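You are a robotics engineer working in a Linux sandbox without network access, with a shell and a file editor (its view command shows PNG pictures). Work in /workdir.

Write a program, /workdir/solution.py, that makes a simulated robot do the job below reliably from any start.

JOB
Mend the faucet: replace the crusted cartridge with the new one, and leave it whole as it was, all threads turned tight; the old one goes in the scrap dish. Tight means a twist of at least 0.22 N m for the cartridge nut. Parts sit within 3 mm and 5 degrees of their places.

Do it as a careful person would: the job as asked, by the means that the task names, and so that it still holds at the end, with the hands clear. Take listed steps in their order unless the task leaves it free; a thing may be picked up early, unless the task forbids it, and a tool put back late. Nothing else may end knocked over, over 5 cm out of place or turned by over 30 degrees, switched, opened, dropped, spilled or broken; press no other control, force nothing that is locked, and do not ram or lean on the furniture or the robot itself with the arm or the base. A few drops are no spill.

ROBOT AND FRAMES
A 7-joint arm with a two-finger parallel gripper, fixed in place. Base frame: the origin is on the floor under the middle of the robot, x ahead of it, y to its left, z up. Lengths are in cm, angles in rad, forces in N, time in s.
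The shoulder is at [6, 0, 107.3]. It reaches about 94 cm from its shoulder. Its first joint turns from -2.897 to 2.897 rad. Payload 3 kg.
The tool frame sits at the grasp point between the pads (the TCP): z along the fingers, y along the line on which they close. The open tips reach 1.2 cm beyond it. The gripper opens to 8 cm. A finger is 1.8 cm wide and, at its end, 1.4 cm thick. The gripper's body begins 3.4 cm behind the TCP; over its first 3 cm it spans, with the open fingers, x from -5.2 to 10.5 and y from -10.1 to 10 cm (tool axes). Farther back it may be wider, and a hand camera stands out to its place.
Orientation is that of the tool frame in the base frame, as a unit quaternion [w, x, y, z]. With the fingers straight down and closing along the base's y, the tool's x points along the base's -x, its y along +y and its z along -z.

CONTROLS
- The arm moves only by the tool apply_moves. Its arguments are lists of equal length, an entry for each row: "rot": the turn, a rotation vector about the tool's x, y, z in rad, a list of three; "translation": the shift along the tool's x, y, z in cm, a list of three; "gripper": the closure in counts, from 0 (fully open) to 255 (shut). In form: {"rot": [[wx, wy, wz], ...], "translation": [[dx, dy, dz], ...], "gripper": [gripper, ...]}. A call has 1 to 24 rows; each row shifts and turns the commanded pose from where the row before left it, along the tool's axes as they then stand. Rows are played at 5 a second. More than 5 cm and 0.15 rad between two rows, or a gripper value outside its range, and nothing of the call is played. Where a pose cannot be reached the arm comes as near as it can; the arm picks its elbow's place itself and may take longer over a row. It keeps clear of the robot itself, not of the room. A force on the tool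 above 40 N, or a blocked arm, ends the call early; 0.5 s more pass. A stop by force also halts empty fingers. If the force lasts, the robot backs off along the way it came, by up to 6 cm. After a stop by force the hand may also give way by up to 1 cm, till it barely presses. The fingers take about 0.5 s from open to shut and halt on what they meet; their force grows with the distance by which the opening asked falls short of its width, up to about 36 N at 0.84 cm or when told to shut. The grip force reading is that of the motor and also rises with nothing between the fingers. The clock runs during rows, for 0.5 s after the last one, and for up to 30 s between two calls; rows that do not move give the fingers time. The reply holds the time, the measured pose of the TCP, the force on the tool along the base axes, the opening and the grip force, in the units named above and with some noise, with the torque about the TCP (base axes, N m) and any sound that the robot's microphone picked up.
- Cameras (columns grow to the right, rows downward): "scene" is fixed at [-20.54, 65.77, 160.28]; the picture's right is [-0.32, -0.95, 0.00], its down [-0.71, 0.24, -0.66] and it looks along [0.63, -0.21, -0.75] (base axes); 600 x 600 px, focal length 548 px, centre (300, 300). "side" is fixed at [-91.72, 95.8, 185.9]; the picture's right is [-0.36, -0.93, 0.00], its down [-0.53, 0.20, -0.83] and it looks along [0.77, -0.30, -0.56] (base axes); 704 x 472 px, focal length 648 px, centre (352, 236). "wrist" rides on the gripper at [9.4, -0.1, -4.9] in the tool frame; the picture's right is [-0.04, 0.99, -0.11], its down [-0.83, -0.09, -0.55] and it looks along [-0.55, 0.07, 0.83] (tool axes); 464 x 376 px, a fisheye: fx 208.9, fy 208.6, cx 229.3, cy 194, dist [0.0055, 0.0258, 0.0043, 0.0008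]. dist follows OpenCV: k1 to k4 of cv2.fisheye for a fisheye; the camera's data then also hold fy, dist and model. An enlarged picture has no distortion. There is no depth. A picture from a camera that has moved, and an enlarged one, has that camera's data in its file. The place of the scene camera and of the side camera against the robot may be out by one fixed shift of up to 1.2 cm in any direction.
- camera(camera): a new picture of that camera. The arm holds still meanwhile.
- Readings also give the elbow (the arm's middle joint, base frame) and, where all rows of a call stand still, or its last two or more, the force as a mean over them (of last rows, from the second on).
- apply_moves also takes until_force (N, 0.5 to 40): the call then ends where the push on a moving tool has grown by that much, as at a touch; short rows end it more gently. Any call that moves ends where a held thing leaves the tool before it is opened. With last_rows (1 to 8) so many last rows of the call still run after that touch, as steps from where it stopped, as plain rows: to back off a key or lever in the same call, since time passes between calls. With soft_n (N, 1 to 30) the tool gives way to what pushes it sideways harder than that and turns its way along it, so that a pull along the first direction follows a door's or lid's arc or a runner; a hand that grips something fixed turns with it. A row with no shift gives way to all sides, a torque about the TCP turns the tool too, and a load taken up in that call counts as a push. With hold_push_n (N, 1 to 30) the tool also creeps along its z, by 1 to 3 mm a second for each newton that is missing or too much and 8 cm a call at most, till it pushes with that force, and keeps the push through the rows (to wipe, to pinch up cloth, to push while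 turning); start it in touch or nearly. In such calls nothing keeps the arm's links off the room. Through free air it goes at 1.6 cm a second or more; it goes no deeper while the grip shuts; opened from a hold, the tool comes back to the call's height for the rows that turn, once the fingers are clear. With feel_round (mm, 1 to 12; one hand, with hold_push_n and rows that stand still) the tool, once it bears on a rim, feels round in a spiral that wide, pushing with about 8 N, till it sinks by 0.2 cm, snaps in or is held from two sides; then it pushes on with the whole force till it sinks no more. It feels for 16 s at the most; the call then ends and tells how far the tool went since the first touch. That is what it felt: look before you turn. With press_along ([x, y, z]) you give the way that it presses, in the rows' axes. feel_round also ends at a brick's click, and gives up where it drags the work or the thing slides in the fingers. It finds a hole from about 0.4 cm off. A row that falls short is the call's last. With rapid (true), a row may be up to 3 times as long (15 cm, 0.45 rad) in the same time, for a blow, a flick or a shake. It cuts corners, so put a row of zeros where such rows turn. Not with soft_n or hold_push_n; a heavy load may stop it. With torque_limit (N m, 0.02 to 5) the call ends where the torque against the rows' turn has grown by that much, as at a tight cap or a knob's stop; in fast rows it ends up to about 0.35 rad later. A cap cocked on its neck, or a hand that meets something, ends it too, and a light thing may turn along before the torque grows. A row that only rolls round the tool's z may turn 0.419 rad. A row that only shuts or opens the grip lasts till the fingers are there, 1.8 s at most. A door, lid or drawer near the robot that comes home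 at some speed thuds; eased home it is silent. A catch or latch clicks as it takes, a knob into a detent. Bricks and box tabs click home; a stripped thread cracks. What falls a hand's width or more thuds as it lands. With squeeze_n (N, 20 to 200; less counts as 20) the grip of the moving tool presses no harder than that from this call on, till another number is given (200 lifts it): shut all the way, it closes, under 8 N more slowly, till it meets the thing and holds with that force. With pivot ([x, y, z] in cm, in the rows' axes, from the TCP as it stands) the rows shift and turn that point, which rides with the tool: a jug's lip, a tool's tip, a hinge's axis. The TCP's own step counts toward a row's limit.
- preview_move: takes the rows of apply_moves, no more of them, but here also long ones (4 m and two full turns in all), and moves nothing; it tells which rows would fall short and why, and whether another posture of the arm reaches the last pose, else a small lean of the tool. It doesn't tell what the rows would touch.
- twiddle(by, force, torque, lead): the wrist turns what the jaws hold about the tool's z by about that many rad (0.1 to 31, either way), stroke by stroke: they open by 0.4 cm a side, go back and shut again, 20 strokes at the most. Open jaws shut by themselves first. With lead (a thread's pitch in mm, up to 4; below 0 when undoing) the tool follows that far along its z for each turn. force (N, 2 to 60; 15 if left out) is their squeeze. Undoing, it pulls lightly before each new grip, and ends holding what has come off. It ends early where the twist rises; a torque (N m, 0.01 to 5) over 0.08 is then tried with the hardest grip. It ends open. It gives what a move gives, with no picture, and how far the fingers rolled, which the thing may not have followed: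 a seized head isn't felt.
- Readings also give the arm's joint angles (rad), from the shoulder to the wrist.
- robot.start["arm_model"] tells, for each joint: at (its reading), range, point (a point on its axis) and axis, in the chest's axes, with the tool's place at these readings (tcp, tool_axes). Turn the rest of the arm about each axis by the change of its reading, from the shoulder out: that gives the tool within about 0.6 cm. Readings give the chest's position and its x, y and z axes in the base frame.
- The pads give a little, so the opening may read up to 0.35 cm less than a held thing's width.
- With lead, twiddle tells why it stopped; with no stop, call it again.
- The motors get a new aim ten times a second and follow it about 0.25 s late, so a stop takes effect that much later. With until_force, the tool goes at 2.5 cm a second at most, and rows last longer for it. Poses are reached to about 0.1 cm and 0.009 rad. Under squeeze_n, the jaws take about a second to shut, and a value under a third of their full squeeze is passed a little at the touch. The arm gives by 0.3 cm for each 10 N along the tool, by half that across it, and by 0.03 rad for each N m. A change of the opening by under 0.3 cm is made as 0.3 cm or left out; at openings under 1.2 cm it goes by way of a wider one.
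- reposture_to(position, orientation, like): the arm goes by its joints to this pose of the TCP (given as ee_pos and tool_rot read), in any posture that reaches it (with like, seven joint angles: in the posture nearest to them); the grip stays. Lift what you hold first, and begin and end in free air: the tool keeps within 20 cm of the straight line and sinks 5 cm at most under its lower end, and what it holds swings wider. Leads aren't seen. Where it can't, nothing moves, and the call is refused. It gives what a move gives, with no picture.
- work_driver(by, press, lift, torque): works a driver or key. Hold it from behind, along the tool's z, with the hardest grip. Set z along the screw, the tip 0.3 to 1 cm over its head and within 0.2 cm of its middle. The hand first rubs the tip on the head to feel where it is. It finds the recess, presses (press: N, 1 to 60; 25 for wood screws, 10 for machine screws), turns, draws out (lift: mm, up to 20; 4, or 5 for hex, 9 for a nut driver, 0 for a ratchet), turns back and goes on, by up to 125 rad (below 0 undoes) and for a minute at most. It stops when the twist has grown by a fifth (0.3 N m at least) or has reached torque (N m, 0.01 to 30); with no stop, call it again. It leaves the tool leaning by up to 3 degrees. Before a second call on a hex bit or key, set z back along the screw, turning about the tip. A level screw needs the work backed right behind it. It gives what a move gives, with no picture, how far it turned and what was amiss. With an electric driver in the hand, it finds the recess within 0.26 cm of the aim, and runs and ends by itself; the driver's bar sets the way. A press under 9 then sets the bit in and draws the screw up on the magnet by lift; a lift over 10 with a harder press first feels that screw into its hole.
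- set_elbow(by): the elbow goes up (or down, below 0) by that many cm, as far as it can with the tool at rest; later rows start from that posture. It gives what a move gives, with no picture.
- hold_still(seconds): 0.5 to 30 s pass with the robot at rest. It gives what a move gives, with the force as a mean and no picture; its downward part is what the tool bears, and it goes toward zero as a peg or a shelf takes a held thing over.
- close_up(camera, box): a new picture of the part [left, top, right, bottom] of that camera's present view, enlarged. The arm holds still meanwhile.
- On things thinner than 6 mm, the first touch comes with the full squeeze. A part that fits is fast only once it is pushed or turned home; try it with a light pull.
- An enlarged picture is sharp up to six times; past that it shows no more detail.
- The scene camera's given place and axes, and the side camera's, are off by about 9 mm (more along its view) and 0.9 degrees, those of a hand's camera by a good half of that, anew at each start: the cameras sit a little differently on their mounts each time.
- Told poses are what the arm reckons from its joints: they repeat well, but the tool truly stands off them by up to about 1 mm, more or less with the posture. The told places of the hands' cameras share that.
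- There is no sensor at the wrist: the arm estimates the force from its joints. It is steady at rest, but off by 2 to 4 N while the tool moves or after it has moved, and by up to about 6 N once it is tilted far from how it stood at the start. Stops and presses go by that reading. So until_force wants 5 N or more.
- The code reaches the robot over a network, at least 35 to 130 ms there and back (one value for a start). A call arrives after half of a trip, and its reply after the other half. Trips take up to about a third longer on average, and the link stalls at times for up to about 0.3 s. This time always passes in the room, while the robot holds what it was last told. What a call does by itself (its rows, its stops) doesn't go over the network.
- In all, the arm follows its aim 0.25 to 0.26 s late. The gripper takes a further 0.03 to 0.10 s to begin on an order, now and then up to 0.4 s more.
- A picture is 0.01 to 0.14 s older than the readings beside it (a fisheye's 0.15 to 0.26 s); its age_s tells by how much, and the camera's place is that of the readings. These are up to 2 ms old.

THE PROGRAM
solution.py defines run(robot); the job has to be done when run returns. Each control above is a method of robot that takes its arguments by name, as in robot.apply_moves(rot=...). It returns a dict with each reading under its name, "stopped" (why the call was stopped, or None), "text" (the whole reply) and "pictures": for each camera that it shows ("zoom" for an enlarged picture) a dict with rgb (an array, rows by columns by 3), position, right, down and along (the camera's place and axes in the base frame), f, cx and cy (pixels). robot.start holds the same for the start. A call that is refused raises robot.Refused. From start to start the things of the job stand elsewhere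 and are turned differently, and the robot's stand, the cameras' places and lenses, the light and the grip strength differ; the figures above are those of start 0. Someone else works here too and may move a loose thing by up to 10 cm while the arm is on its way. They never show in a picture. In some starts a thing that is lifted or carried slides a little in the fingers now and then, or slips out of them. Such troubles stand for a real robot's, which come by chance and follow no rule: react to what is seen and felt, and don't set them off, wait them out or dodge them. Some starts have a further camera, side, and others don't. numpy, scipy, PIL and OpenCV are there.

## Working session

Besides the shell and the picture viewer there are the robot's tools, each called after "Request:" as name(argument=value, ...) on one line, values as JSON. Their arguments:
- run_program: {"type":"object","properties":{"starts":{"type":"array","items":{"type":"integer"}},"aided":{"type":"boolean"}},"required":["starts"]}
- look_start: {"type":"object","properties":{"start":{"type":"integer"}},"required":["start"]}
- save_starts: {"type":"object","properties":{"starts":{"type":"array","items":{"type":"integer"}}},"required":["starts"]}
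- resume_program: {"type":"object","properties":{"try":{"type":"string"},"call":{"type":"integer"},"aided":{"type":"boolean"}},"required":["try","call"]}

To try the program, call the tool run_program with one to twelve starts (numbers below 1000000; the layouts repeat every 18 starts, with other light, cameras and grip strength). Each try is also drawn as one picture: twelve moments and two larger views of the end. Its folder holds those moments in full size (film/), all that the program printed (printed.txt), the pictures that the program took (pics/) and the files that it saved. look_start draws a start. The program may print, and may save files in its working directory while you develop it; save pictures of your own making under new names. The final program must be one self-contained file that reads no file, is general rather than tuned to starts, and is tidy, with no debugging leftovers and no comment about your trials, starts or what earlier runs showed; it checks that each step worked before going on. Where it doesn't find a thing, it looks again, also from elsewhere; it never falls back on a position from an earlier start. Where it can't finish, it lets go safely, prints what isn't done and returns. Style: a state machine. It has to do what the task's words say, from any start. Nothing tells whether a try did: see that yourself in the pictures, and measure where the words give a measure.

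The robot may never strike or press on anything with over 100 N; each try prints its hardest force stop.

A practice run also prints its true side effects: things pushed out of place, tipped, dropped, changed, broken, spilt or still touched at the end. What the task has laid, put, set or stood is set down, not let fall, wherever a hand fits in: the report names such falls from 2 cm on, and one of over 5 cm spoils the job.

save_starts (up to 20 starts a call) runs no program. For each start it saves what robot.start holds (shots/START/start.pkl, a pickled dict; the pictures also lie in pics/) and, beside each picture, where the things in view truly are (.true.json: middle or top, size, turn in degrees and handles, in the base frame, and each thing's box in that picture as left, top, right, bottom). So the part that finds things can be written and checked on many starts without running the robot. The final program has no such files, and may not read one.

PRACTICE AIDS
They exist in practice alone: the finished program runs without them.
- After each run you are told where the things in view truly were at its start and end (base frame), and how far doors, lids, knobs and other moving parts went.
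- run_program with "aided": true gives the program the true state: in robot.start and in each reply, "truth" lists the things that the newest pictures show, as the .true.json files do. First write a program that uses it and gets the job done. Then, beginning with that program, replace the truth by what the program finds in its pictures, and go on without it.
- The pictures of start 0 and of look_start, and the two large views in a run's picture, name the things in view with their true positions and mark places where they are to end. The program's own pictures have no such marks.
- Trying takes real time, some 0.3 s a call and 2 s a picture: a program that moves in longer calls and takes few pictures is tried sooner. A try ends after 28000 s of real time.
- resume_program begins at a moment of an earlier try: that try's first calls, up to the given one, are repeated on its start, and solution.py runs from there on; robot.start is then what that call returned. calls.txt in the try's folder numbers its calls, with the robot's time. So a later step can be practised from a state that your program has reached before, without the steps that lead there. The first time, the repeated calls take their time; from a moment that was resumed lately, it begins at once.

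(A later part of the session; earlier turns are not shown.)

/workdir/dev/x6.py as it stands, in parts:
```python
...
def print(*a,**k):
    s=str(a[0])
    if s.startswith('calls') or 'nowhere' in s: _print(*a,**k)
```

View /tmp/m208.png

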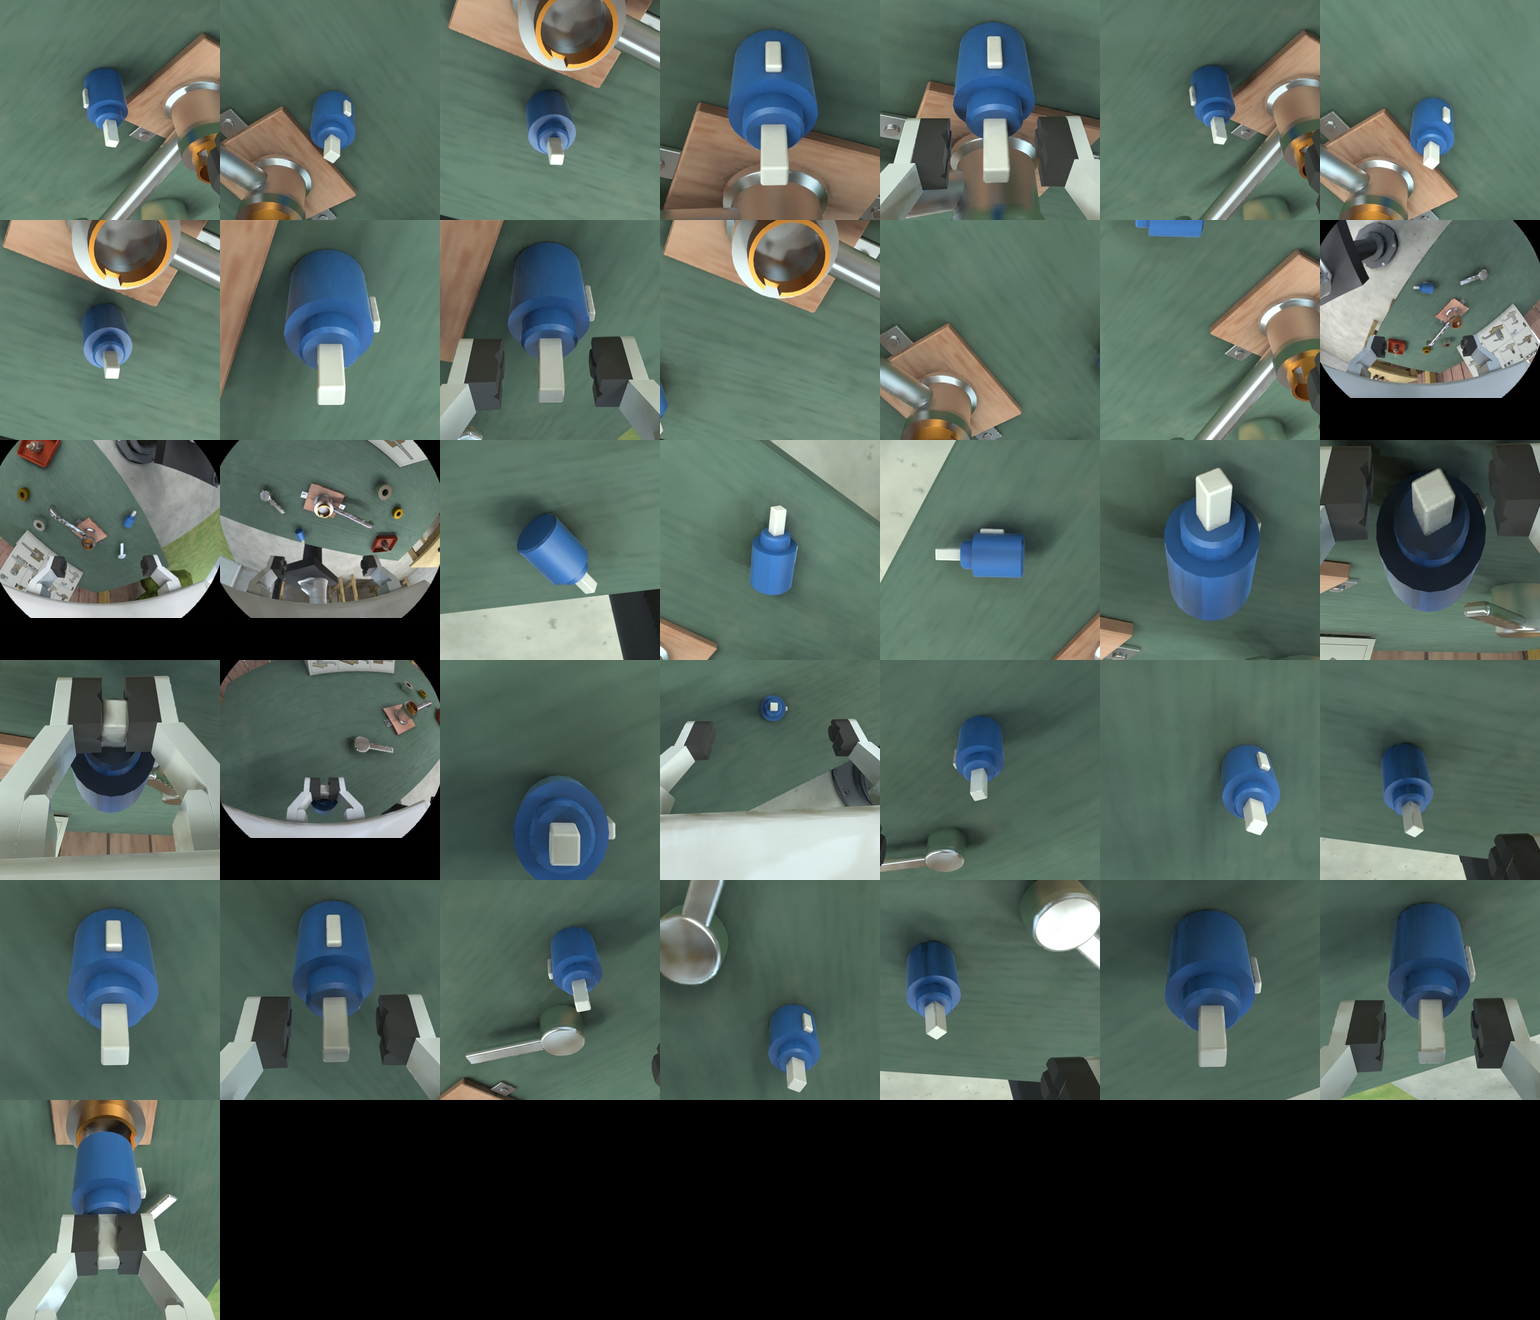

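Request:
run_program(starts=[213,214,215,216,217,218,219,220,221,222,223,224])

```text
start 213: the program ran to its end; ended at 660 s after 332 calls; force stops 0; side effects: none; picture: runs/068_start213/film.png
truly, at the start (base frame, cm): new cartridge middle [13.6, 77.6, 76.4], turned -156.0 degrees; faucet shroud middle [26.0, 63.5, 81.1], turned -30.0 degrees; faucet lever middle [29.0, 61.8, 84.3], turned -30.0 degrees; faucet scrap top [56.7, 38.5, 73.6], turned -66.0 degrees
truly, at the end (base frame, cm): new cartridge middle [25.9, 63.5, 81.6], turned -31.0 degrees; faucet shroud middle [26.0, 63.5, 81.1], turned -35.0 degrees; faucet lever middle [29.0, 61.8, 84.3], turned -30.0 degrees; crusted cartridge middle [56.7, 38.6, 76.8], turned -10.0 degrees; faucet scrap top [56.7, 38.5, 73.6], turned -66.0 degrees; leaflet middle [44.2, 86.5, 86.8], turned -12.0 degrees
The lever is set aside.
The shroud is set aside.
The cartridge nut is set aside.
The crusted cartridge is put in the scrap dish.
The new cartridge is fitted.
The cartridge nut is fitted.
The shroud is fitted.
The lever is fitted.
The faucet is mended.

start 214: the program ran to its end; ended at 650 s after 325 calls; force stops 0; side effects: none; picture: runs/068_start214/film.png
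truly, at the start (base frame, cm): new cartridge middle [31.4, 75.4, 76.9], turned -117.0 degrees; faucet shroud middle [34.6, 46.2, 81.9], turned -48.0 degrees; faucet lever middle [37.1, 43.5, 85.4], turned -48.0 degrees; faucet scrap top [62.2, 20.0, 73.9], turned -68.0 degrees
truly, at the end (base frame, cm): new cartridge middle [34.5, 46.2, 82.5], turned -48.0 degrees; faucet shroud middle [34.6, 46.2, 81.9], turned -47.0 degrees; faucet lever middle [37.1, 43.5, 85.4], turned -48.0 degrees; faucet scrap top [62.2, 20.0, 73.9], turned -68.0 degrees; leaflet middle [64.6, 53.9, 86.7], turned -68.0 degrees
The lever is set aside.
The shroud is set aside.
The cartridge nut is set aside.
The crusted cartridge is put in the scrap dish.
The new cartridge is fitted.
The cartridge nut is fitted.
The shroud is fitted.
The lever is fitted.
The faucet is mended.

start 215: the program ran to its end; ended at 1079 s after 593 calls; force stops 0; side effects: none; picture: runs/068_start215/film.png
truly, at the start (base frame, cm): new cartridge middle [10.7, 56.3, 76.7], turned 69.0 degrees; faucet shroud middle [26.0, 54.0, 81.5], turned -44.0 degrees; faucet lever middle [28.5, 51.6, 84.8], turned -44.0 degrees; faucet scrap top [39.0, 24.3, 73.8], turned -69.0 degrees; scrap dish middle [39.0, 24.3, 74.9], turned -69.0 degrees
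truly, at the end (base frame, cm): new cartridge middle [25.9, 53.9, 82.1], turned -42.0 degrees; faucet shroud middle [26.0, 54.0, 81.5], turned -48.0 degrees; faucet lever middle [28.5, 51.6, 84.8], turned -43.0 degrees; crusted cartridge middle [38.9, 24.1, 77.1], turned -10.0 degrees; faucet scrap top [39.0, 24.3, 73.8], turned -69.0 degrees; leaflet middle [43.3, 67.2, 86.2], turned -31.0 degrees; scrap dish middle [39.0, 24.3, 74.9], turned -69.0 degrees
The lever is set aside.
The shroud is set aside.
The cartridge nut is set aside.
The crusted cartridge is put in the scrap dish.
The new cartridge is fitted.
The cartridge nut is fitted.
The shroud is fitted.
insert (lever): it slipped out of the fingers
park (lever): it slipped out of the fingers
park (lever): it slipped out of the fingers
release (lever): it is not where it was
release (lever): it is not where it was
The lever is fitted.
The faucet is mended.

start 216: the program ran to its end; ended at 1128 s after 574 calls; force stops 0; side effects: none; picture: runs/068_start216/film.png
truly, at the start (base frame, cm): new cartridge middle [33.5, 69.1, 77.1], turned -175.0 degrees; faucet shroud middle [36.0, 55.1, 81.9], turned -43.0 degrees; faucet lever middle [38.6, 52.7, 85.2], turned -43.0 degrees; faucet scrap top [41.8, 30.5, 74.2], turned -30.0 degrees; scrap dish middle [41.8, 30.5, 75.2], turned -30.0 degrees
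truly, at the end (base frame, cm): new cartridge middle [35.9, 55.0, 82.4], turned -42.0 degrees; faucet shroud middle [36.0, 55.1, 81.9], turned -43.0 degrees; faucet lever middle [38.6, 52.7, 85.2], turned -43.0 degrees; crusted cartridge middle [41.8, 30.7, 77.5], turned -9.0 degrees; faucet scrap top [41.8, 30.5, 74.2], turned -30.0 degrees; leaflet middle [44.0, 80.9, 87.2], turned -47.0 degrees; scrap dish middle [41.8, 30.5, 75.2], turned -30.0 degrees
The lever is set aside.
The shroud is set aside.
The cartridge nut is set aside.
The crusted cartridge is put in the scrap dish.
The new cartridge is fitted.
The cartridge nut is fitted.
The shroud is fitted.
insert (lever): it slipped out of the fingers
release (lever): it is not where it was
insert (lever): it slipped out of the fingers
park (lever): it slipped out of the fingers
insert (lever): it slipped out of the fingers
The lever is fitted.
The faucet is mended.

start 217: the program ran to its end; ended at 655 s after 335 calls; force stops 0; side effects: none; picture: runs/068_start217/film.png
truly, at the start (base frame, cm): new cartridge middle [45.3, 21.9, 77.1], turned -180.0 degrees; faucet shroud middle [57.5, 9.1, 82.0], turned -97.0 degrees; faucet lever middle [57.0, 5.5, 85.4], turned -97.0 degrees; faucet scrap top [45.3, -12.7, 74.1], turned -76.0 degrees; scrap dish middle [45.3, -12.7, 75.1], turned -76.0 degrees
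truly, at the end (base frame, cm): new cartridge middle [57.4, 9.1, 82.6], turned -98.0 degrees; faucet shroud middle [57.5, 9.1, 82.0], turned -100.0 degrees; faucet lever middle [57.1, 5.5, 85.4], turned -97.0 degrees; crusted cartridge middle [45.5, -12.6, 77.5], turned -50.0 degrees; faucet scrap top [45.3, -12.7, 74.1], turned -76.0 degrees; leaflet middle [80.6, 8.5, 86.8], turned -100.0 degrees; scrap dish middle [45.3, -12.7, 75.1], turned -76.0 degrees
The lever is set aside.
The shroud is set aside.
The cartridge nut is set aside.
The crusted cartridge is put in the scrap dish.
The new cartridge is fitted.
The cartridge nut is fitted.
The shroud is fitted.
The lever is fitted.
The faucet is mended.

start 218: the program ran to its end; ended at 634 s after 337 calls; force stops 0; side effects: none; picture: runs/068_start218/film.png
truly, at the start (base frame, cm): new cartridge middle [17.5, 71.1, 77.7], turned 33.0 degrees; faucet shroud middle [48.3, 56.5, 82.5], turned -47.0 degrees; faucet lever middle [50.7, 53.9, 85.7], turned -47.0 degrees; faucet scrap top [71.0, 30.5, 74.8], turned -8.0 degrees
truly, at the end (base frame, cm): new cartridge middle [48.2, 56.4, 83.0], turned -47.0 degrees; faucet shroud middle [48.3, 56.5, 82.5], turned -47.0 degrees; faucet lever middle [50.7, 53.9, 85.7], turned -47.0 degrees; crusted cartridge middle [71.1, 30.8, 78.0], turned -10.0 degrees; faucet scrap top [71.0, 30.5, 74.8], turned -8.0 degrees; leaflet middle [59.4, 74.2, 86.7], turned -55.0 degrees; scrap dish middle [71.0, 30.5, 75.8], turned -8.0 degrees
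The lever is set aside.
The shroud is set aside.
The cartridge nut is set aside.
The crusted cartridge is put in the scrap dish.
The new cartridge is fitted.
insert (cartridge nut): it slipped out of the fingers
The cartridge nut is fitted.
The shroud is fitted.
The lever is fitted.
The faucet is mended.

start 219: the program ran to its end; ended at 914 s after 486 calls; force stops 0; side effects: none; picture: runs/068_start219/film.png
truly, at the start (base frame, cm): new cartridge middle [18.2, 78.4, 77.6], turned -160.0 degrees; faucet shroud middle [30.4, 71.5, 82.4], turned -41.0 degrees; faucet lever middle [33.0, 69.2, 85.6], turned -41.0 degrees; faucet scrap top [46.6, 47.6, 74.8], turned -25.0 degrees
truly, at the end (base frame, cm): new cartridge middle [30.3, 71.4, 82.9], turned -39.0 degrees; faucet shroud middle [30.4, 71.5, 82.4], turned -69.0 degrees; faucet lever middle [33.0, 69.3, 85.6], turned -40.0 degrees; crusted cartridge middle [46.3, 47.5, 78.0], turned -81.0 degrees; faucet scrap top [46.6, 47.6, 74.8], turned -25.0 degrees; leaflet middle [60.5, 86.7, 88.2], turned -56.0 degrees; scrap dish middle [46.6, 47.6, 75.8], turned -25.0 degrees
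The lever is set aside.
park (shroud): it slipped out of the fingers
The shroud is set aside.
The cartridge nut is set aside.
lift (crusted cartridge): it slipped out of the fingers
The crusted cartridge is put in the scrap dish.
lift (new cartridge): it slipped out of the fingers
The new cartridge is fitted.
The cartridge nut is fitted.
The shroud is fitted.
The lever is fitted.
The faucet is mended.

start 220: the program ran to its end; ended at 817 s after 417 calls; force stops 0; side effects: none; picture: runs/068_start220/film.png
truly, at the start (base frame, cm): new cartridge middle [9.5, 64.8, 76.5], turned 90.0 degrees; faucet shroud middle [20.8, 52.5, 81.3], turned -36.0 degrees; faucet lever middle [23.6, 50.5, 84.5], turned -36.0 degrees; faucet scrap top [33.2, 29.5, 73.7], turned -47.0 degrees
truly, at the end (base frame, cm): new cartridge middle [20.7, 52.4, 81.8], turned -35.0 degrees; faucet shroud middle [20.8, 52.5, 81.3], turned -41.0 degrees; faucet lever middle [23.6, 50.5, 84.5], turned -36.0 degrees; crusted cartridge middle [33.3, 29.7, 76.9], turned 10.0 degrees; faucet scrap top [33.2, 29.5, 73.7], turned -47.0 degrees; leaflet middle [41.5, 63.3, 86.6], turned -19.0 degrees; scrap dish middle [33.2, 29.5, 74.7], turned -47.0 degrees
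The lever is set aside.
The shroud is set aside.
The cartridge nut is set aside.
The crusted cartridge is put in the scrap dish.
The new cartridge is fitted.
insert (cartridge nut): it slipped out of the fingers
The cartridge nut is fitted.
insert (shroud): it slipped out of the fingers
The shroud is fitted.
The lever is fitted.
The faucet is mended.

start 221: the program ran to its end; ended at 699 s after 345 calls; force stops 0; side effects: none; picture: runs/068_start221/film.png
truly, at the start (base frame, cm): new cartridge middle [14.8, 79.1, 77.9], turned -84.0 degrees; faucet shroud middle [37.1, 64.0, 82.8], turned -51.0 degrees; faucet lever middle [39.4, 61.2, 86.1], turned -51.0 degrees; faucet scrap top [50.2, 39.8, 74.9], turned 0.0 degrees; scrap dish middle [50.2, 39.8, 76.0], turned 0.0 degrees
truly, at the end (base frame, cm): new cartridge middle [37.0, 63.9, 83.3], turned -49.0 degrees; faucet shroud middle [37.1, 64.0, 82.8], turned -51.0 degrees; faucet lever middle [39.4, 61.2, 86.1], turned -51.0 degrees; crusted cartridge middle [50.2, 39.8, 78.3], turned -10.0 degrees; faucet scrap top [50.2, 39.8, 74.9], turned 0.0 degrees; leaflet middle [61.6, 67.5, 88.6], turned -44.0 degrees; scrap dish middle [50.2, 39.8, 76.0], turned 0.0 degrees
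The lever is set aside.
The shroud is set aside.
The cartridge nut is set aside.
The crusted cartridge is put in the scrap dish.
The new cartridge is fitted.
The cartridge nut is fitted.
The shroud is fitted.
The lever is fitted.
The faucet is mended.

start 222: the program ran to its end; ended at 645 s after 328 calls; force stops 0; side effects: none; picture: runs/068_start222/film.png
truly, at the start (base frame, cm): new cartridge middle [14.5, 71.7, 77.5], turned 7.0 degrees; faucet shroud middle [26.6, 61.0, 82.4], turned -37.0 degrees; faucet lever middle [29.4, 58.9, 85.7], turned -37.0 degrees; faucet scrap top [39.8, 35.2, 74.6], turned -49.0 degrees
truly, at the end (base frame, cm): new cartridge middle [26.5, 60.9, 82.9], turned -37.0 degrees; faucet shroud middle [26.6, 61.0, 82.4], turned -40.0 degrees; faucet lever middle [29.4, 58.9, 85.7], turned -37.0 degrees; crusted cartridge middle [40.1, 35.7, 77.9], turned 10.0 degrees; faucet scrap top [39.8, 35.2, 74.6], turned -49.0 degrees; leaflet middle [41.5, 77.3, 87.3], turned -39.0 degrees; scrap dish middle [39.8, 35.2, 75.7], turned -49.0 degrees
The lever is set aside.
The shroud is set aside.
The cartridge nut is set aside.
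The crusted cartridge is put in the scrap dish.
The new cartridge is fitted.
The cartridge nut is fitted.
The shroud is fitted.
The lever is fitted.
The faucet is mended.

start 223: the program ran to its end; ended at 663 s after 336 calls; force stops 0; side effects: none; picture: runs/068_start223/film.png
truly, at the start (base frame, cm): new cartridge middle [10.5, 51.1, 76.6], turned 115.0 degrees; faucet shroud middle [26.0, 54.0, 81.4], turned -49.0 degrees; faucet lever middle [28.3, 51.4, 84.6], turned -49.0 degrees; faucet scrap top [45.2, 33.5, 73.8], turned -93.0 degrees; scrap dish middle [45.2, 33.5, 74.9], turned -93.0 degrees
truly, at the end (base frame, cm): new cartridge middle [25.9, 53.9, 81.9], turned -49.0 degrees; faucet shroud middle [26.0, 54.0, 81.4], turned -49.0 degrees; faucet lever middle [28.3, 51.4, 84.6], turned -48.0 degrees; crusted cartridge middle [45.3, 33.6, 77.0], turned -10.0 degrees; faucet scrap top [45.2, 33.5, 73.8], turned -93.0 degrees; leaflet middle [38.1, 76.4, 86.4], turned -55.0 degrees; scrap dish middle [45.2, 33.5, 74.9], turned -93.0 degrees
The lever is set aside.
The shroud is set aside.
The cartridge nut is set aside.
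The crusted cartridge is put in the scrap dish.
The new cartridge is fitted.
The cartridge nut is fitted.
The shroud is fitted.
The lever is fitted.
The faucet is mended.

start 224: the program ran to its end; ended at 651 s after 344 calls; force stops 1, the hardest at 45 N; side effects: none; picture: runs/068_start224/film.png
truly, at the start (base frame, cm): new cartridge middle [5.2, 69.3, 76.4], turned 158.0 degrees; faucet shroud middle [37.3, 60.7, 81.1], turned -2.0 degrees; faucet lever middle [40.8, 60.6, 84.4], turned -2.0 degrees; faucet scrap top [63.6, 49.1, 73.6], turned 4.0 degrees; scrap dish middle [63.6, 49.1, 74.6], turned 4.0 degrees; leaflet middle [40.5, 81.0, 86.7], turned -1.0 degrees
truly, at the end (base frame, cm): new cartridge middle [37.3, 60.6, 81.7], turned -3.0 degrees; faucet shroud middle [37.3, 60.7, 81.1], turned 3.0 degrees; faucet lever middle [40.8, 60.6, 84.4], turned -3.0 degrees; crusted cartridge middle [63.4, 49.1, 76.8], turned -10.0 degrees; faucet scrap top [63.6, 49.1, 73.6], turned 4.0 degrees; leaflet middle [40.5, 81.0, 86.7], turned -1.0 degrees; scrap dish middle [63.6, 49.1, 74.6], turned 4.0 degrees
The lever is set aside.
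The shroud is set aside.
The cartridge nut is set aside.
The crusted cartridge is put in the scrap dish.
The new cartridge is fitted.
The cartridge nut is fitted.
The shroud is fitted.
The lever is fitted.
The faucet is mended.
```

View /workdir/runs/068_start214/film.png

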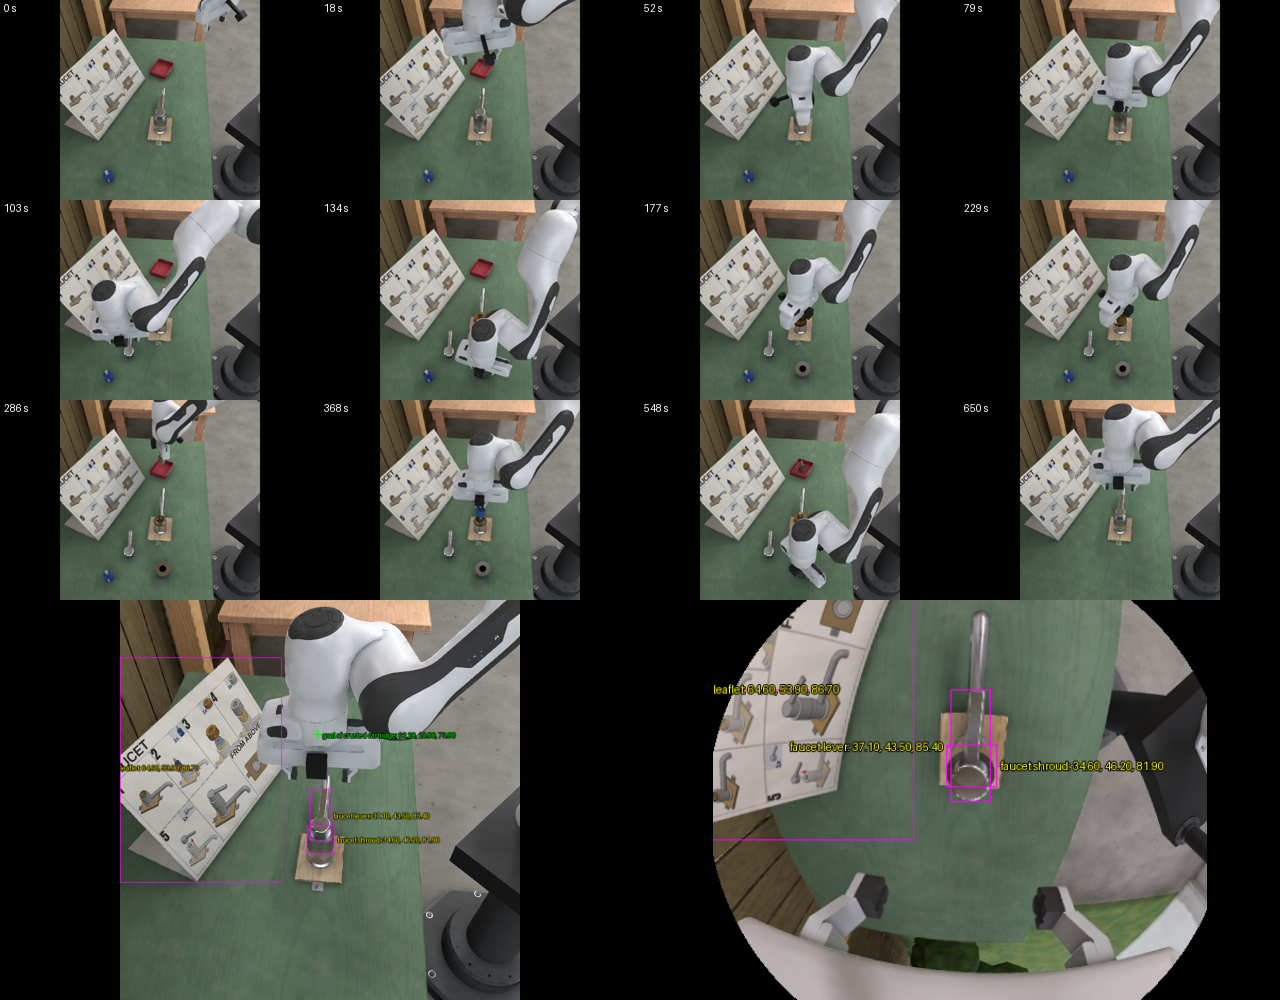

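```bash
cd /workdir && for r in 068_start224 067_start203; do echo == $r; awk '{printf "%s:%s:%s ", $1, $2, substr($4,1,2)}' runs/$r/calls.txt | fold -w 200; echo; done | head -c 14000
```

```text
== 068_start224
1:0.0:ca 2:2.4:ap 3:4.3:ap 4:5.3:ho 5:5.4:ca 6:6.7:ap 7:7.8:ho 8:7.8:ca 9:9.1:ap 10:10.2:ho 11:10.2:ca 12:17.6:ap 13:21.1:ap 14:22.1:ho 15:22.2:cl 16:24.9:ap 17:26.4:ap 18:29.4:ap 19:30.4:ho 20:30.5:c
l 21:31.9:ap 22:34.6:ap 23:35.4:ap 24:36.4:ho 25:36.4:cl 26:39.0:ap 27:41.2:ap 28:42.2:ho 29:42.3:cl 30:44.9:ap 31:48.6:ap 32:49.6:ho 33:49.7:cl 34:59.1:ap 35:60.0:se 36:65.4:ap 37:67.7:ap 38:68.5:ap 
39:69.5:ho 40:69.5:cl 41:71.0:ap 42:72.9:ap 43:74.7:ap 44:76.2:ap 45:78.9:ap 46:80.1:ap 47:81.1:ho 48:81.2:cl 49:82.7:ap 50:86.7:ap 51:87.6:ap 52:88.7:ho 53:88.7:ca 54:91.7:ap 55:95.5:ap 56:97.5:ap 57
:98.8:ap 58:99.8:ap 59:101.1:ap 60:102.1:ho 61:102.2:cl 62:104.4:ap 63:106.3:ap 64:108.4:ap 65:109.5:ho 66:109.5:cl 67:111.7:ap 68:113.5:ap 69:115.0:ap 70:117.8:ap 71:120.1:ap 72:121.2:ho 73:121.2:cl 
74:123.0:ap 75:126.9:ap 76:127.7:ap 77:128.7:ho 78:128.7:ca 79:131.7:ap 80:135.4:ap 81:137.5:ap 82:138.9:ap 83:139.8:ap 84:140.8:ho 85:140.9:cl 86:143.0:ap 87:145.8:ap 88:148.0:ap 89:149.0:ho 90:149.1
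:cl 91:150.3:ap 92:152.2:ap 93:153.9:ap 94:155.5:ap 95:159.2:ap 96:160.6:ap 97:161.7:ap 98:167.1:ap 99:167.8:ap 100:169.5:ap 101:170.9:ap 102:176.2:ap 103:177.5:ap 104:178.6:ap 105:184.0:ap 106:184.7:
ap 107:186.4:ap 108:187.8:ap 109:193.1:ap 110:194.5:ap 111:195.6:ap 112:200.9:ap 113:202.7:ap 114:204.0:ap 115:209.4:ap 116:210.7:ap 117:211.8:ap 118:217.2:ap 119:217.9:ap 120:219.6:ap 121:221.1:ap 12
2:226.4:ap 123:228.8:ap 124:231.5:ap 125:233.1:ap 126:234.1:ho 127:234.1:cl 128:235.5:ap 129:236.6:se 130:239.3:ap 131:240.1:ap 132:241.1:ho 133:241.1:ca 134:244.1:ap 135:247.6:ap 136:249.8:ap 137:251
.1:ap 138:252.1:ap 139:253.0:ap 140:254.1:ho 141:254.1:cl 142:255.6:ap 143:257.3:ap 144:258.7:ap 145:259.7:ho 146:259.8:cl 147:262.1:ap 148:264.3:ap 149:265.0:ap 150:266.6:ap 151:267.9:ap 152:270.7:ap
 153:272.0:ap 154:273.1:ho 155:273.1:cl 156:274.5:ap 157:278.2:ap 158:279.0:ap 159:279.7:ap 160:280.8:ho 161:280.8:ca 162:283.5:ap 163:287.8:ap 164:289.9:ap 165:291.3:ap 166:292.2:ap 167:295.3:ap 168:
296.4:ho 169:296.4:cl 170:298.6:ap 171:299.9:ap 172:305.1:ap 173:305.9:ap 174:307.2:ap 175:310.2:ap 176:311.2:ho 177:311.2:cl 178:315.7:ap 179:316.5:ap 180:317.5:ho 181:317.5:cl 182:321.0:ap 183:321.7
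:ap 184:322.8:ho 185:322.8:cl 186:332.1:se 187:334.8:ap 188:337.1:ap 189:338.1:ho 190:338.2:cl 191:340.6:ap 192:342.7:ap 193:343.7:ho 194:343.8:cl 195:344.8:ap 196:345.5:ap 197:346.2:ap 198:347.8:ap 1
99:349.1:ap 200:350.5:ap 201:351.7:ap 202:352.7:se 203:357.7:ap 204:359.2:ap 205:360.3:ho 206:360.3:cl 207:361.3:ap 208:362.3:ap 209:366.6:ap 210:377.4:ap 211:380.9:ap 212:382.6:ap 213:384.0:ap 214:38
4.9:ap 215:388.1:ap 216:389.1:ho 217:389.1:cl 218:392.8:ap 219:394.0:ap 220:396.9:ap 221:397.9:ho 222:398.0:cl 223:399.3:ap 224:401.3:ap 225:402.3:ho 226:402.4:cl 227:404.3:ap 228:405.7:ap 229:407.0:a
p 230:408.2:ap 231:410.5:ap 232:411.7:ap 233:412.7:ho 234:412.8:cl 235:416.1:ap 236:416.8:ap 237:417.6:ap 238:419.9:ap 239:493.5:tw 240:494.9:ap 241:495.8:ap 242:496.8:ap 243:497.8:ho 244:497.9:cl 245
:499.1:ho 246:499.2:cl 247:500.4:ap 248:501.4:ap 249:502.1:ap 250:503.2:ho 251:503.2:cl 252:506.6:ap 253:507.4:ap 254:508.4:ho 255:508.5:cl 256:512.4:ap 257:513.5:ap 258:516.5:ap 259:517.5:ho 260:517.
6:cl 261:519.7:ap 262:520.7:ho 263:520.8:cl 264:522.7:ap 265:524.2:ap 266:525.6:ap 267:526.8:ap 268:527.9:se 269:531.9:ap 270:533.1:ap 271:534.1:ho 272:534.1:cl 273:535.2:ap 274:537.3:ap 275:538.1:ap 
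276:538.8:ap 277:539.6:ap 278:542.0:ap 279:549.6:ap 280:552.5:ap 281:557.0:ap 282:560.4:ap 283:562.7:ap 284:564.1:ap 285:565.2:ap 286:566.3:ho 287:566.3:cl 288:569.0:ap 289:570.1:ap 290:571.2:ho 291:5
71.2:cl 292:573.4:ap 293:574.9:ap 294:576.3:ap 295:579.0:ap 296:581.4:ap 297:582.2:ap 298:583.0:ap 299:584.1:ap 300:585.1:ho 301:585.2:cl 302:586.2:ap 303:588.3:ap 304:589.1:ap 305:589.9:ap 306:590.6:
ap 307:595.7:ap 308:598.8:ap 309:600.9:ap 310:602.3:ap 311:603.2:ap 312:604.3:ho 313:604.3:cl 314:605.4:ap 315:607.4:ap 316:608.3:ap 317:611.3:ap 318:612.3:ho 319:612.4:cl 320:613.9:ap 321:615.9:ap 32
2:616.9:ho 323:616.9:cl 324:618.7:ap 325:620.0:ap 326:621.4:ap 327:622.5:ap 328:626.5:ap 329:627.6:ap 330:628.7:ho 331:628.7:cl 332:629.7:ap 333:630.7:ap 334:634.8:ap 335:637.7:ap 336:641.2:ap 337:643
.3:ap 338:644.6:ap 339:645.6:ap 340:647.1:ap 341:648.2:ho 342:648.2:cl 343:649.8:ap 344:651.0:ap 
== 067_start203
1:0.1:ca 2:2.0:ap 3:5.3:ap 4:6.5:ho 5:6.6:ca 6:8.0:ap 7:9.1:ho 8:9.1:ca 9:10.5:ap 10:11.6:ho 11:11.7:ca 12:19.2:ap 13:20.2:ap 14:23.3:ap 15:24.4:ho 16:24.4:cl 17:27.1:ap 18:28.7:ap 19:31.7:ap 20:32.8:
ho 21:32.8:cl 22:34.3:ap 23:36.9:ap 24:37.7:ap 25:38.7:ho 26:38.8:cl 27:41.6:ap 28:43.8:ap 29:44.9:ho 30:45.0:cl 31:46.7:se 32:49.3:ap 33:53.0:ap 34:54.1:ho 35:54.2:cl 36:66.4:ap 37:67.5:ap 38:68.5:ho
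 39:68.6:cl 40:69.9:ap 41:72.1:ap 42:73.6:ap 43:75.0:ap 44:77.8:ap 45:79.0:ap 46:80.1:ho 47:80.2:cl 48:81.7:ap 49:84.3:ap 50:85.1:ap 51:86.2:ho 52:86.2:ca 53:89.2:ap 54:93.1:ap 55:95.3:ap 56:96.6:ap 5
7:97.6:ap 58:99.0:ap 59:100.1:ho 60:100.2:cl 61:102.5:ap 62:104.5:ap 63:106.7:ap 64:107.7:ho 65:107.8:cl 66:109.8:ap 67:110.6:ap 68:111.4:ap 69:113.0:ap 70:114.6:ap 71:117.3:ap 72:119.7:ap 73:120.8:ho
 74:120.9:cl 75:122.8:ap 76:125.2:ap 77:126.0:ap 78:127.0:ho 79:127.1:ca 80:130.1:ap 81:134.1:ap 82:136.3:ap 83:137.7:ap 84:138.5:ap 85:139.6:ho 86:139.6:cl 87:141.8:ap 88:143.6:ap 89:144.9:ap 90:146.
0:ho 91:146.1:cl 92:147.3:ap 93:149.3:ap 94:150.1:ap 95:151.6:ap 96:153.0:ap 97:156.8:ap 98:158.0:ap 99:159.2:ap 100:164.6:ap 101:166.2:ap 102:167.7:ap 103:173.1:ap 104:174.4:ap 105:175.6:ap 106:181.0
:ap 107:182.6:ap 108:183.9:ap 109:189.3:ap 110:190.4:ap 111:191.6:ap 112:197.0:ap 113:198.6:ap 114:199.9:ap 115:205.3:ap 116:206.8:ap 117:208.0:ap 118:213.4:ap 119:214.2:ap 120:214.9:ap 121:216.6:ap 1
22:218.1:ap 123:223.5:ap 124:224.9:ap 125:226.1:ap 126:231.5:ap 127:232.2:ap 128:234.0:ap 129:235.4:ap 130:240.8:ap 131:242.2:ap 132:243.4:ap 133:248.8:ap 134:249.6:ap 135:251.3:ap 136:252.7:ap 137:25
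8.1:ap 138:259.5:ap 139:260.7:ap 140:266.1:ap 141:266.9:ap 142:269.1:ap 143:270.5:ap 144:275.8:ap 145:278.2:ap 146:281.0:ap 147:282.6:ap 148:283.7:ho 149:283.7:cl 150:285.7:ap 151:288.5:ap 152:290.5:a
p 153:292.5:ap 154:293.6:ho 155:293.7:cl 156:295.3:ap 157:296.7:ap 158:300.3:ap 159:303.3:ap 160:304.4:ho 161:304.4:cl 162:309.0:ap 163:309.7:ap 164:310.8:ho 165:310.9:cl 166:314.2:ap 167:315.3:ap 168
:316.4:ho 169:316.4:cl 170:322.6:ap 171:325.5:ap 172:326.6:ho 173:326.6:cl 174:328.9:ap 175:330.9:ap 176:332.6:ap 177:334.0:ap 178:336.8:ap 179:338.2:ap 180:339.2:ho 181:339.3:cl 182:340.9:ap 183:344.
3:ap 184:345.1:ap 185:346.1:ho 186:346.2:ca 187:349.0:ap 188:353.1:ap 189:355.1:ap 190:356.5:ap 191:357.6:ap 192:360.8:ap 193:361.8:ho 194:361.9:cl 195:364.1:ap 196:365.5:ap 197:370.2:ap 198:371.0:ap 
199:372.3:ap 200:375.3:ap 201:376.4:ho 202:376.5:cl 203:379.9:ap 204:380.7:ap 205:381.9:ho 206:382.0:cl 207:386.5:ap 208:387.2:ap 209:388.3:ho 210:388.4:cl 211:397.1:se 212:402.6:ap 213:404.8:ap 214:4
05.9:ho 215:406.0:cl 216:408.4:ap 217:410.6:ap 218:411.7:ho 219:411.8:cl 220:413.6:ap 221:414.9:ap 222:416.3:ap 223:417.5:ap 224:420.9:ap 225:422.5:ap 226:423.6:ho 227:423.6:cl 228:424.7:ap 229:425.7:
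ap 230:429.7:ap 231:431.9:ap 232:435.5:ap 233:437.5:ap 234:438.9:ap 235:439.8:ap 236:443.0:ap 237:444.1:ho 238:444.1:cl 239:450.8:ap 240:451.9:ap 241:454.9:ap 242:456.1:ap 243:458.1:ap 244:459.2:ho 24
5:459.2:cl 246:460.4:ap 247:462.4:ap 248:464.4:ap 249:465.9:ap 250:466.7:ap 251:469.7:ap 252:470.8:ho 253:470.8:cl 254:475.4:ap 255:476.2:ap 256:477.2:ho 257:477.3:cl 258:480.6:ap 259:481.4:ap 260:482
.5:ho 261:482.5:cl 262:491.3:ap 263:492.9:ap 264:495.9:ap 265:496.9:ho 266:497.0:cl 267:498.2:ap 268:500.2:ap 269:501.2:ho 270:501.3:cl 271:502.3:ap 272:503.9:ap 273:505.4:ap 274:506.8:ap 275:508.6:ap
 276:510.8:ap 277:512.5:ap 278:513.5:ho 279:513.6:cl 280:514.7:ap 281:515.5:ap 282:516.3:ap 283:519.2:ap 284:520.0:ap 285:520.8:ap 286:521.6:ap 287:523.9:ap 288:588.0:tw 289:636.6:tw 290:638.0:ap 291:
638.8:ap 292:640.0:ap 293:641.0:ho 294:641.1:cl 295:642.5:ho 296:642.5:cl 297:643.8:ap 298:645.2:ap 299:646.0:ap 300:647.1:ho 301:647.2:cl 302:648.3:ap 303:652.8:ap 304:653.5:ap 305:654.6:ho 306:654.7
:cl 307:657.7:ap 308:659.5:ap 309:662.5:ap 310:663.5:ho 311:663.6:cl 312:665.8:ap 313:666.9:ho 314:667.0:cl 315:668.8:ap 316:670.1:ap 317:671.5:ap 318:673.4:ap 319:675.7:ap 320:677.3:ap 321:678.4:ho 3
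22:678.5:cl 323:679.5:ap 324:681.9:ap 325:682.7:ap 326:688.0:ap 327:691.4:ap 328:693.3:ap 329:694.7:ap 330:695.7:ap 331:696.8:ho 332:696.8:cl 333:698.2:ap 334:700.2:ap 335:701.2:ap 336:704.2:ap 337:70
5.2:ho 338:705.3:cl 339:706.9:ap 340:709.1:ap 341:710.2:ho 342:710.2:cl 343:712.0:ap 344:713.4:ap 345:714.8:ap 346:716.1:ap 347:718.1:ap 348:720.1:ap 349:721.2:ho 350:721.3:cl 351:723.1:ap 352:724.2:a
p 353:727.9:ap 354:730.9:ap 355:731.9:ho 356:732.0:cl 357:735.3:ap 358:736.1:ap 359:737.1:ho 360:737.2:cl 361:738.4:se 362:742.8:ap 363:743.6:ap 364:744.7:ho 365:744.8:cl 366:753.7:se 367:758.8:ap 368
:760.6:ap 369:763.6:ap 370:764.7:ho 371:764.7:cl 372:766.1:ap 373:768.1:ap 374:769.2:ho 375:769.2:cl 376:770.2:ap 377:771.0:ap 378:772.6:ap 379:774.0:ap 380:775.3:ap 381:776.6:ap 382:779.2:ap 383:781.
1:ap 384:782.1:ho 385:782.2:cl 386:783.3:ap 387:784.2:ap 388:787.6:ap 389:791.3:ap 390:793.5:ap 391:794.9:ap 392:795.9:ap 393:797.5:ap 394:798.5:ho 395:798.6:cl 396:800.2:ap 397:801.4:ap 
```

```bash
cd /workdir && cmp solution.py dev/clean_v4.py && cat > solution.py <<'E'
def run(robot):
    s = robot.start
    print(s["stopped"], "|", s.get("heard"), "|", s["force"], s["ee_pos"], s["finger_gap"])
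E
```

```text
(no output)
```

Request:
resume_program(try="068_start224", call=282)

```text
start 224: the program ran to its end; ended at 560 s after 0 calls; force stops 1, the hardest at 45 N; side effects: faucet shroud is still touched; faucet cartridge is still touched; picture: runs/069_start224/film.png
truly, at the start (base frame, cm): new cartridge middle [5.2, 69.3, 76.4], turned 158.0 degrees; faucet shroud middle [37.3, 60.7, 81.1], turned -2.0 degrees; faucet lever middle [40.8, 60.6, 84.4], turned -2.0 degrees; faucet scrap top [63.6, 49.1, 73.6], turned 4.0 degrees; scrap dish middle [63.6, 49.1, 74.6], turned 4.0 degrees; leaflet middle [40.5, 81.0, 86.7], turned -1.0 degrees
truly, at the end (base frame, cm): new cartridge middle [37.3, 60.6, 81.7], turned -3.0 degrees; faucet shroud middle [37.3, 60.7, 81.1], turned 2.0 degrees; faucet lever middle [15.6, 61.2, 74.5], turned 121.0 degrees; crusted cartridge middle [63.4, 49.1, 76.8], turned -10.0 degrees; faucet scrap top [63.6, 49.1, 73.6], turned 4.0 degrees; leaflet middle [40.5, 81.0, 86.7], turned -1.0 degrees; scrap dish middle [63.6, 49.1, 74.6], turned 4.0 degrees
stopped in row 15: the force on the tool passed its limit at 45 N (the readings are from after the stop); the commanded pose is now the measured one | None | [-4.6, -5.4, 4.6] [37.51, 60.99, 81.5] 5.19
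```

Request:
resume_program(try="068_start224", call=280)

```text
start 224: the program ran to its end; ended at 552 s after 0 calls; force stops 0; side effects: faucet shroud is still touched; picture: runs/070_start224/film.png
truly, at the start (base frame, cm): new cartridge middle [5.2, 69.3, 76.4], turned 158.0 degrees; faucet shroud middle [37.3, 60.7, 81.1], turned -2.0 degrees; faucet lever middle [40.8, 60.6, 84.4], turned -2.0 degrees; faucet scrap top [63.6, 49.1, 73.6], turned 4.0 degrees; scrap dish middle [63.6, 49.1, 74.6], turned 4.0 degrees; leaflet middle [40.5, 81.0, 86.7], turned -1.0 degrees
truly, at the end (base frame, cm): new cartridge middle [37.3, 60.6, 81.7], turned -3.0 degrees; faucet shroud middle [37.3, 60.7, 81.1], turned 2.0 degrees; faucet lever middle [15.6, 61.2, 74.5], turned 121.0 degrees; crusted cartridge middle [63.4, 49.1, 76.8], turned -10.0 degrees; faucet scrap top [63.6, 49.1, 73.6], turned 4.0 degrees; leaflet middle [40.5, 81.0, 86.7], turned -1.0 degrees; scrap dish middle [63.6, 49.1, 74.6], turned 4.0 degrees
stopped in row 11: the force on the tool changed by as much as was asked; the commanded pose now lies on the row's line, as far along as the tool got | None | [-2.2, -2.1, 0.4] [37.31, 60.76, 82.58] 5.17
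```

Request:
resume_program(try="068_start224", call=279)

```text
start 224: the program ran to its end; ended at 550 s after 0 calls; force stops 0; side effects: faucet shroud is still touched; picture: runs/071_start224/film.png
truly, at the start (base frame, cm): new cartridge middle [5.2, 69.3, 76.4], turned 158.0 degrees; faucet shroud middle [37.3, 60.7, 81.1], turned -2.0 degrees; faucet lever middle [40.8, 60.6, 84.4], turned -2.0 degrees; faucet scrap top [63.6, 49.1, 73.6], turned 4.0 degrees; scrap dish middle [63.6, 49.1, 74.6], turned 4.0 degrees; leaflet middle [40.5, 81.0, 86.7], turned -1.0 degrees
truly, at the end (base frame, cm): new cartridge middle [37.3, 60.6, 81.7], turned -3.0 degrees; faucet shroud middle [37.3, 60.7, 81.1], turned 2.0 degrees; faucet lever middle [15.6, 61.2, 74.5], turned 121.0 degrees; crusted cartridge middle [63.4, 49.1, 76.8], turned -10.0 degrees; faucet scrap top [63.6, 49.1, 73.6], turned 4.0 degrees; leaflet middle [40.5, 81.0, 86.7], turned -1.0 degrees; scrap dish middle [63.6, 49.1, 74.6], turned 4.0 degrees
stopped in row 4: it sank and bears again, or is held from two sides; the commanded pose is now the measured one | snap | [-2.6, -1.6, 0.1] [37.3, 60.75, 82.6] 5.17
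```

```bash
cd /workdir && cp solution.py dev/probe.py && cp dev/clean_v4.py solution.py
```

```text
(no output)
```

```bash
cd /workdir && cp dev/probe.py solution.py
```

```text
(no output)
```

Request:
resume_program(try="067_start203", call=231)

```text
start 203: the program ran to its end; ended at 432 s after 0 calls; force stops 1, the hardest at 40 N; side effects: faucet cartridge is still touched; picture: runs/072_start203/film.png
truly, at the start (base frame, cm): new cartridge middle [14.8, 79.1, 77.9], turned -84.0 degrees; faucet shroud middle [37.1, 64.0, 82.8], turned -51.0 degrees; faucet lever middle [39.4, 61.2, 86.1], turned -51.0 degrees; faucet scrap top [50.2, 39.8, 74.9], turned 0.0 degrees
truly, at the end (base frame, cm): new cartridge middle [37.0, 64.0, 83.4], turned -51.0 degrees; cartridge nut middle [41.7, 48.7, 75.7], turned 135.0 degrees; faucet shroud middle [34.7, 46.6, 76.3], turned -51.0 degrees; faucet lever middle [21.5, 65.8, 75.9], turned -60.0 degrees; crusted cartridge middle [50.2, 39.8, 78.3], turned -10.0 degrees; faucet scrap top [50.2, 39.8, 74.9], turned 0.0 degrees; leaflet middle [61.6, 67.5, 88.6], turned -44.0 degrees; scrap dish middle [50.2, 39.8, 76.0], turned 0.0 degrees
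stopped in row 4: the force on the tool passed its limit at 40 N (the readings are from after the stop); the commanded pose is now the measured one | None | [-0.8, -1.4, 1.8] [37.13, 64.19, 86.26] 0.84
```

Request:
resume_program(try="067_start203", call=288)

```text
start 203: the program ran to its end; ended at 588 s after 0 calls; force stops 1, the hardest at 40 N; side effects: none; picture: runs/073_start203/film.png
truly, at the start (base frame, cm): new cartridge middle [14.8, 79.1, 77.9], turned -84.0 degrees; faucet shroud middle [37.1, 64.0, 82.8], turned -51.0 degrees; faucet lever middle [39.4, 61.2, 86.1], turned -51.0 degrees; faucet scrap top [50.2, 39.8, 74.9], turned 0.0 degrees
truly, at the end (base frame, cm): new cartridge middle [37.0, 63.8, 83.4], turned -51.0 degrees; cartridge nut middle [37.1, 64.0, 83.1], turned -166.0 degrees; faucet shroud middle [34.7, 46.6, 76.3], turned -51.0 degrees; faucet lever middle [21.5, 65.8, 75.9], turned -60.0 degrees; crusted cartridge middle [50.2, 39.8, 78.3], turned -10.0 degrees; faucet scrap top [50.2, 39.8, 74.9], turned 0.0 degrees; leaflet middle [61.6, 67.5, 88.6], turned -44.0 degrees; scrap dish middle [50.2, 39.8, 76.0], turned 0.0 degrees
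None | None | [0.3, -3.1, -0.5] [37.2, 63.94, 84.73] 7.28
```

```bash
cd /workdir && cp dev/clean_v4.py solution.py
```

```text
(no output)
```

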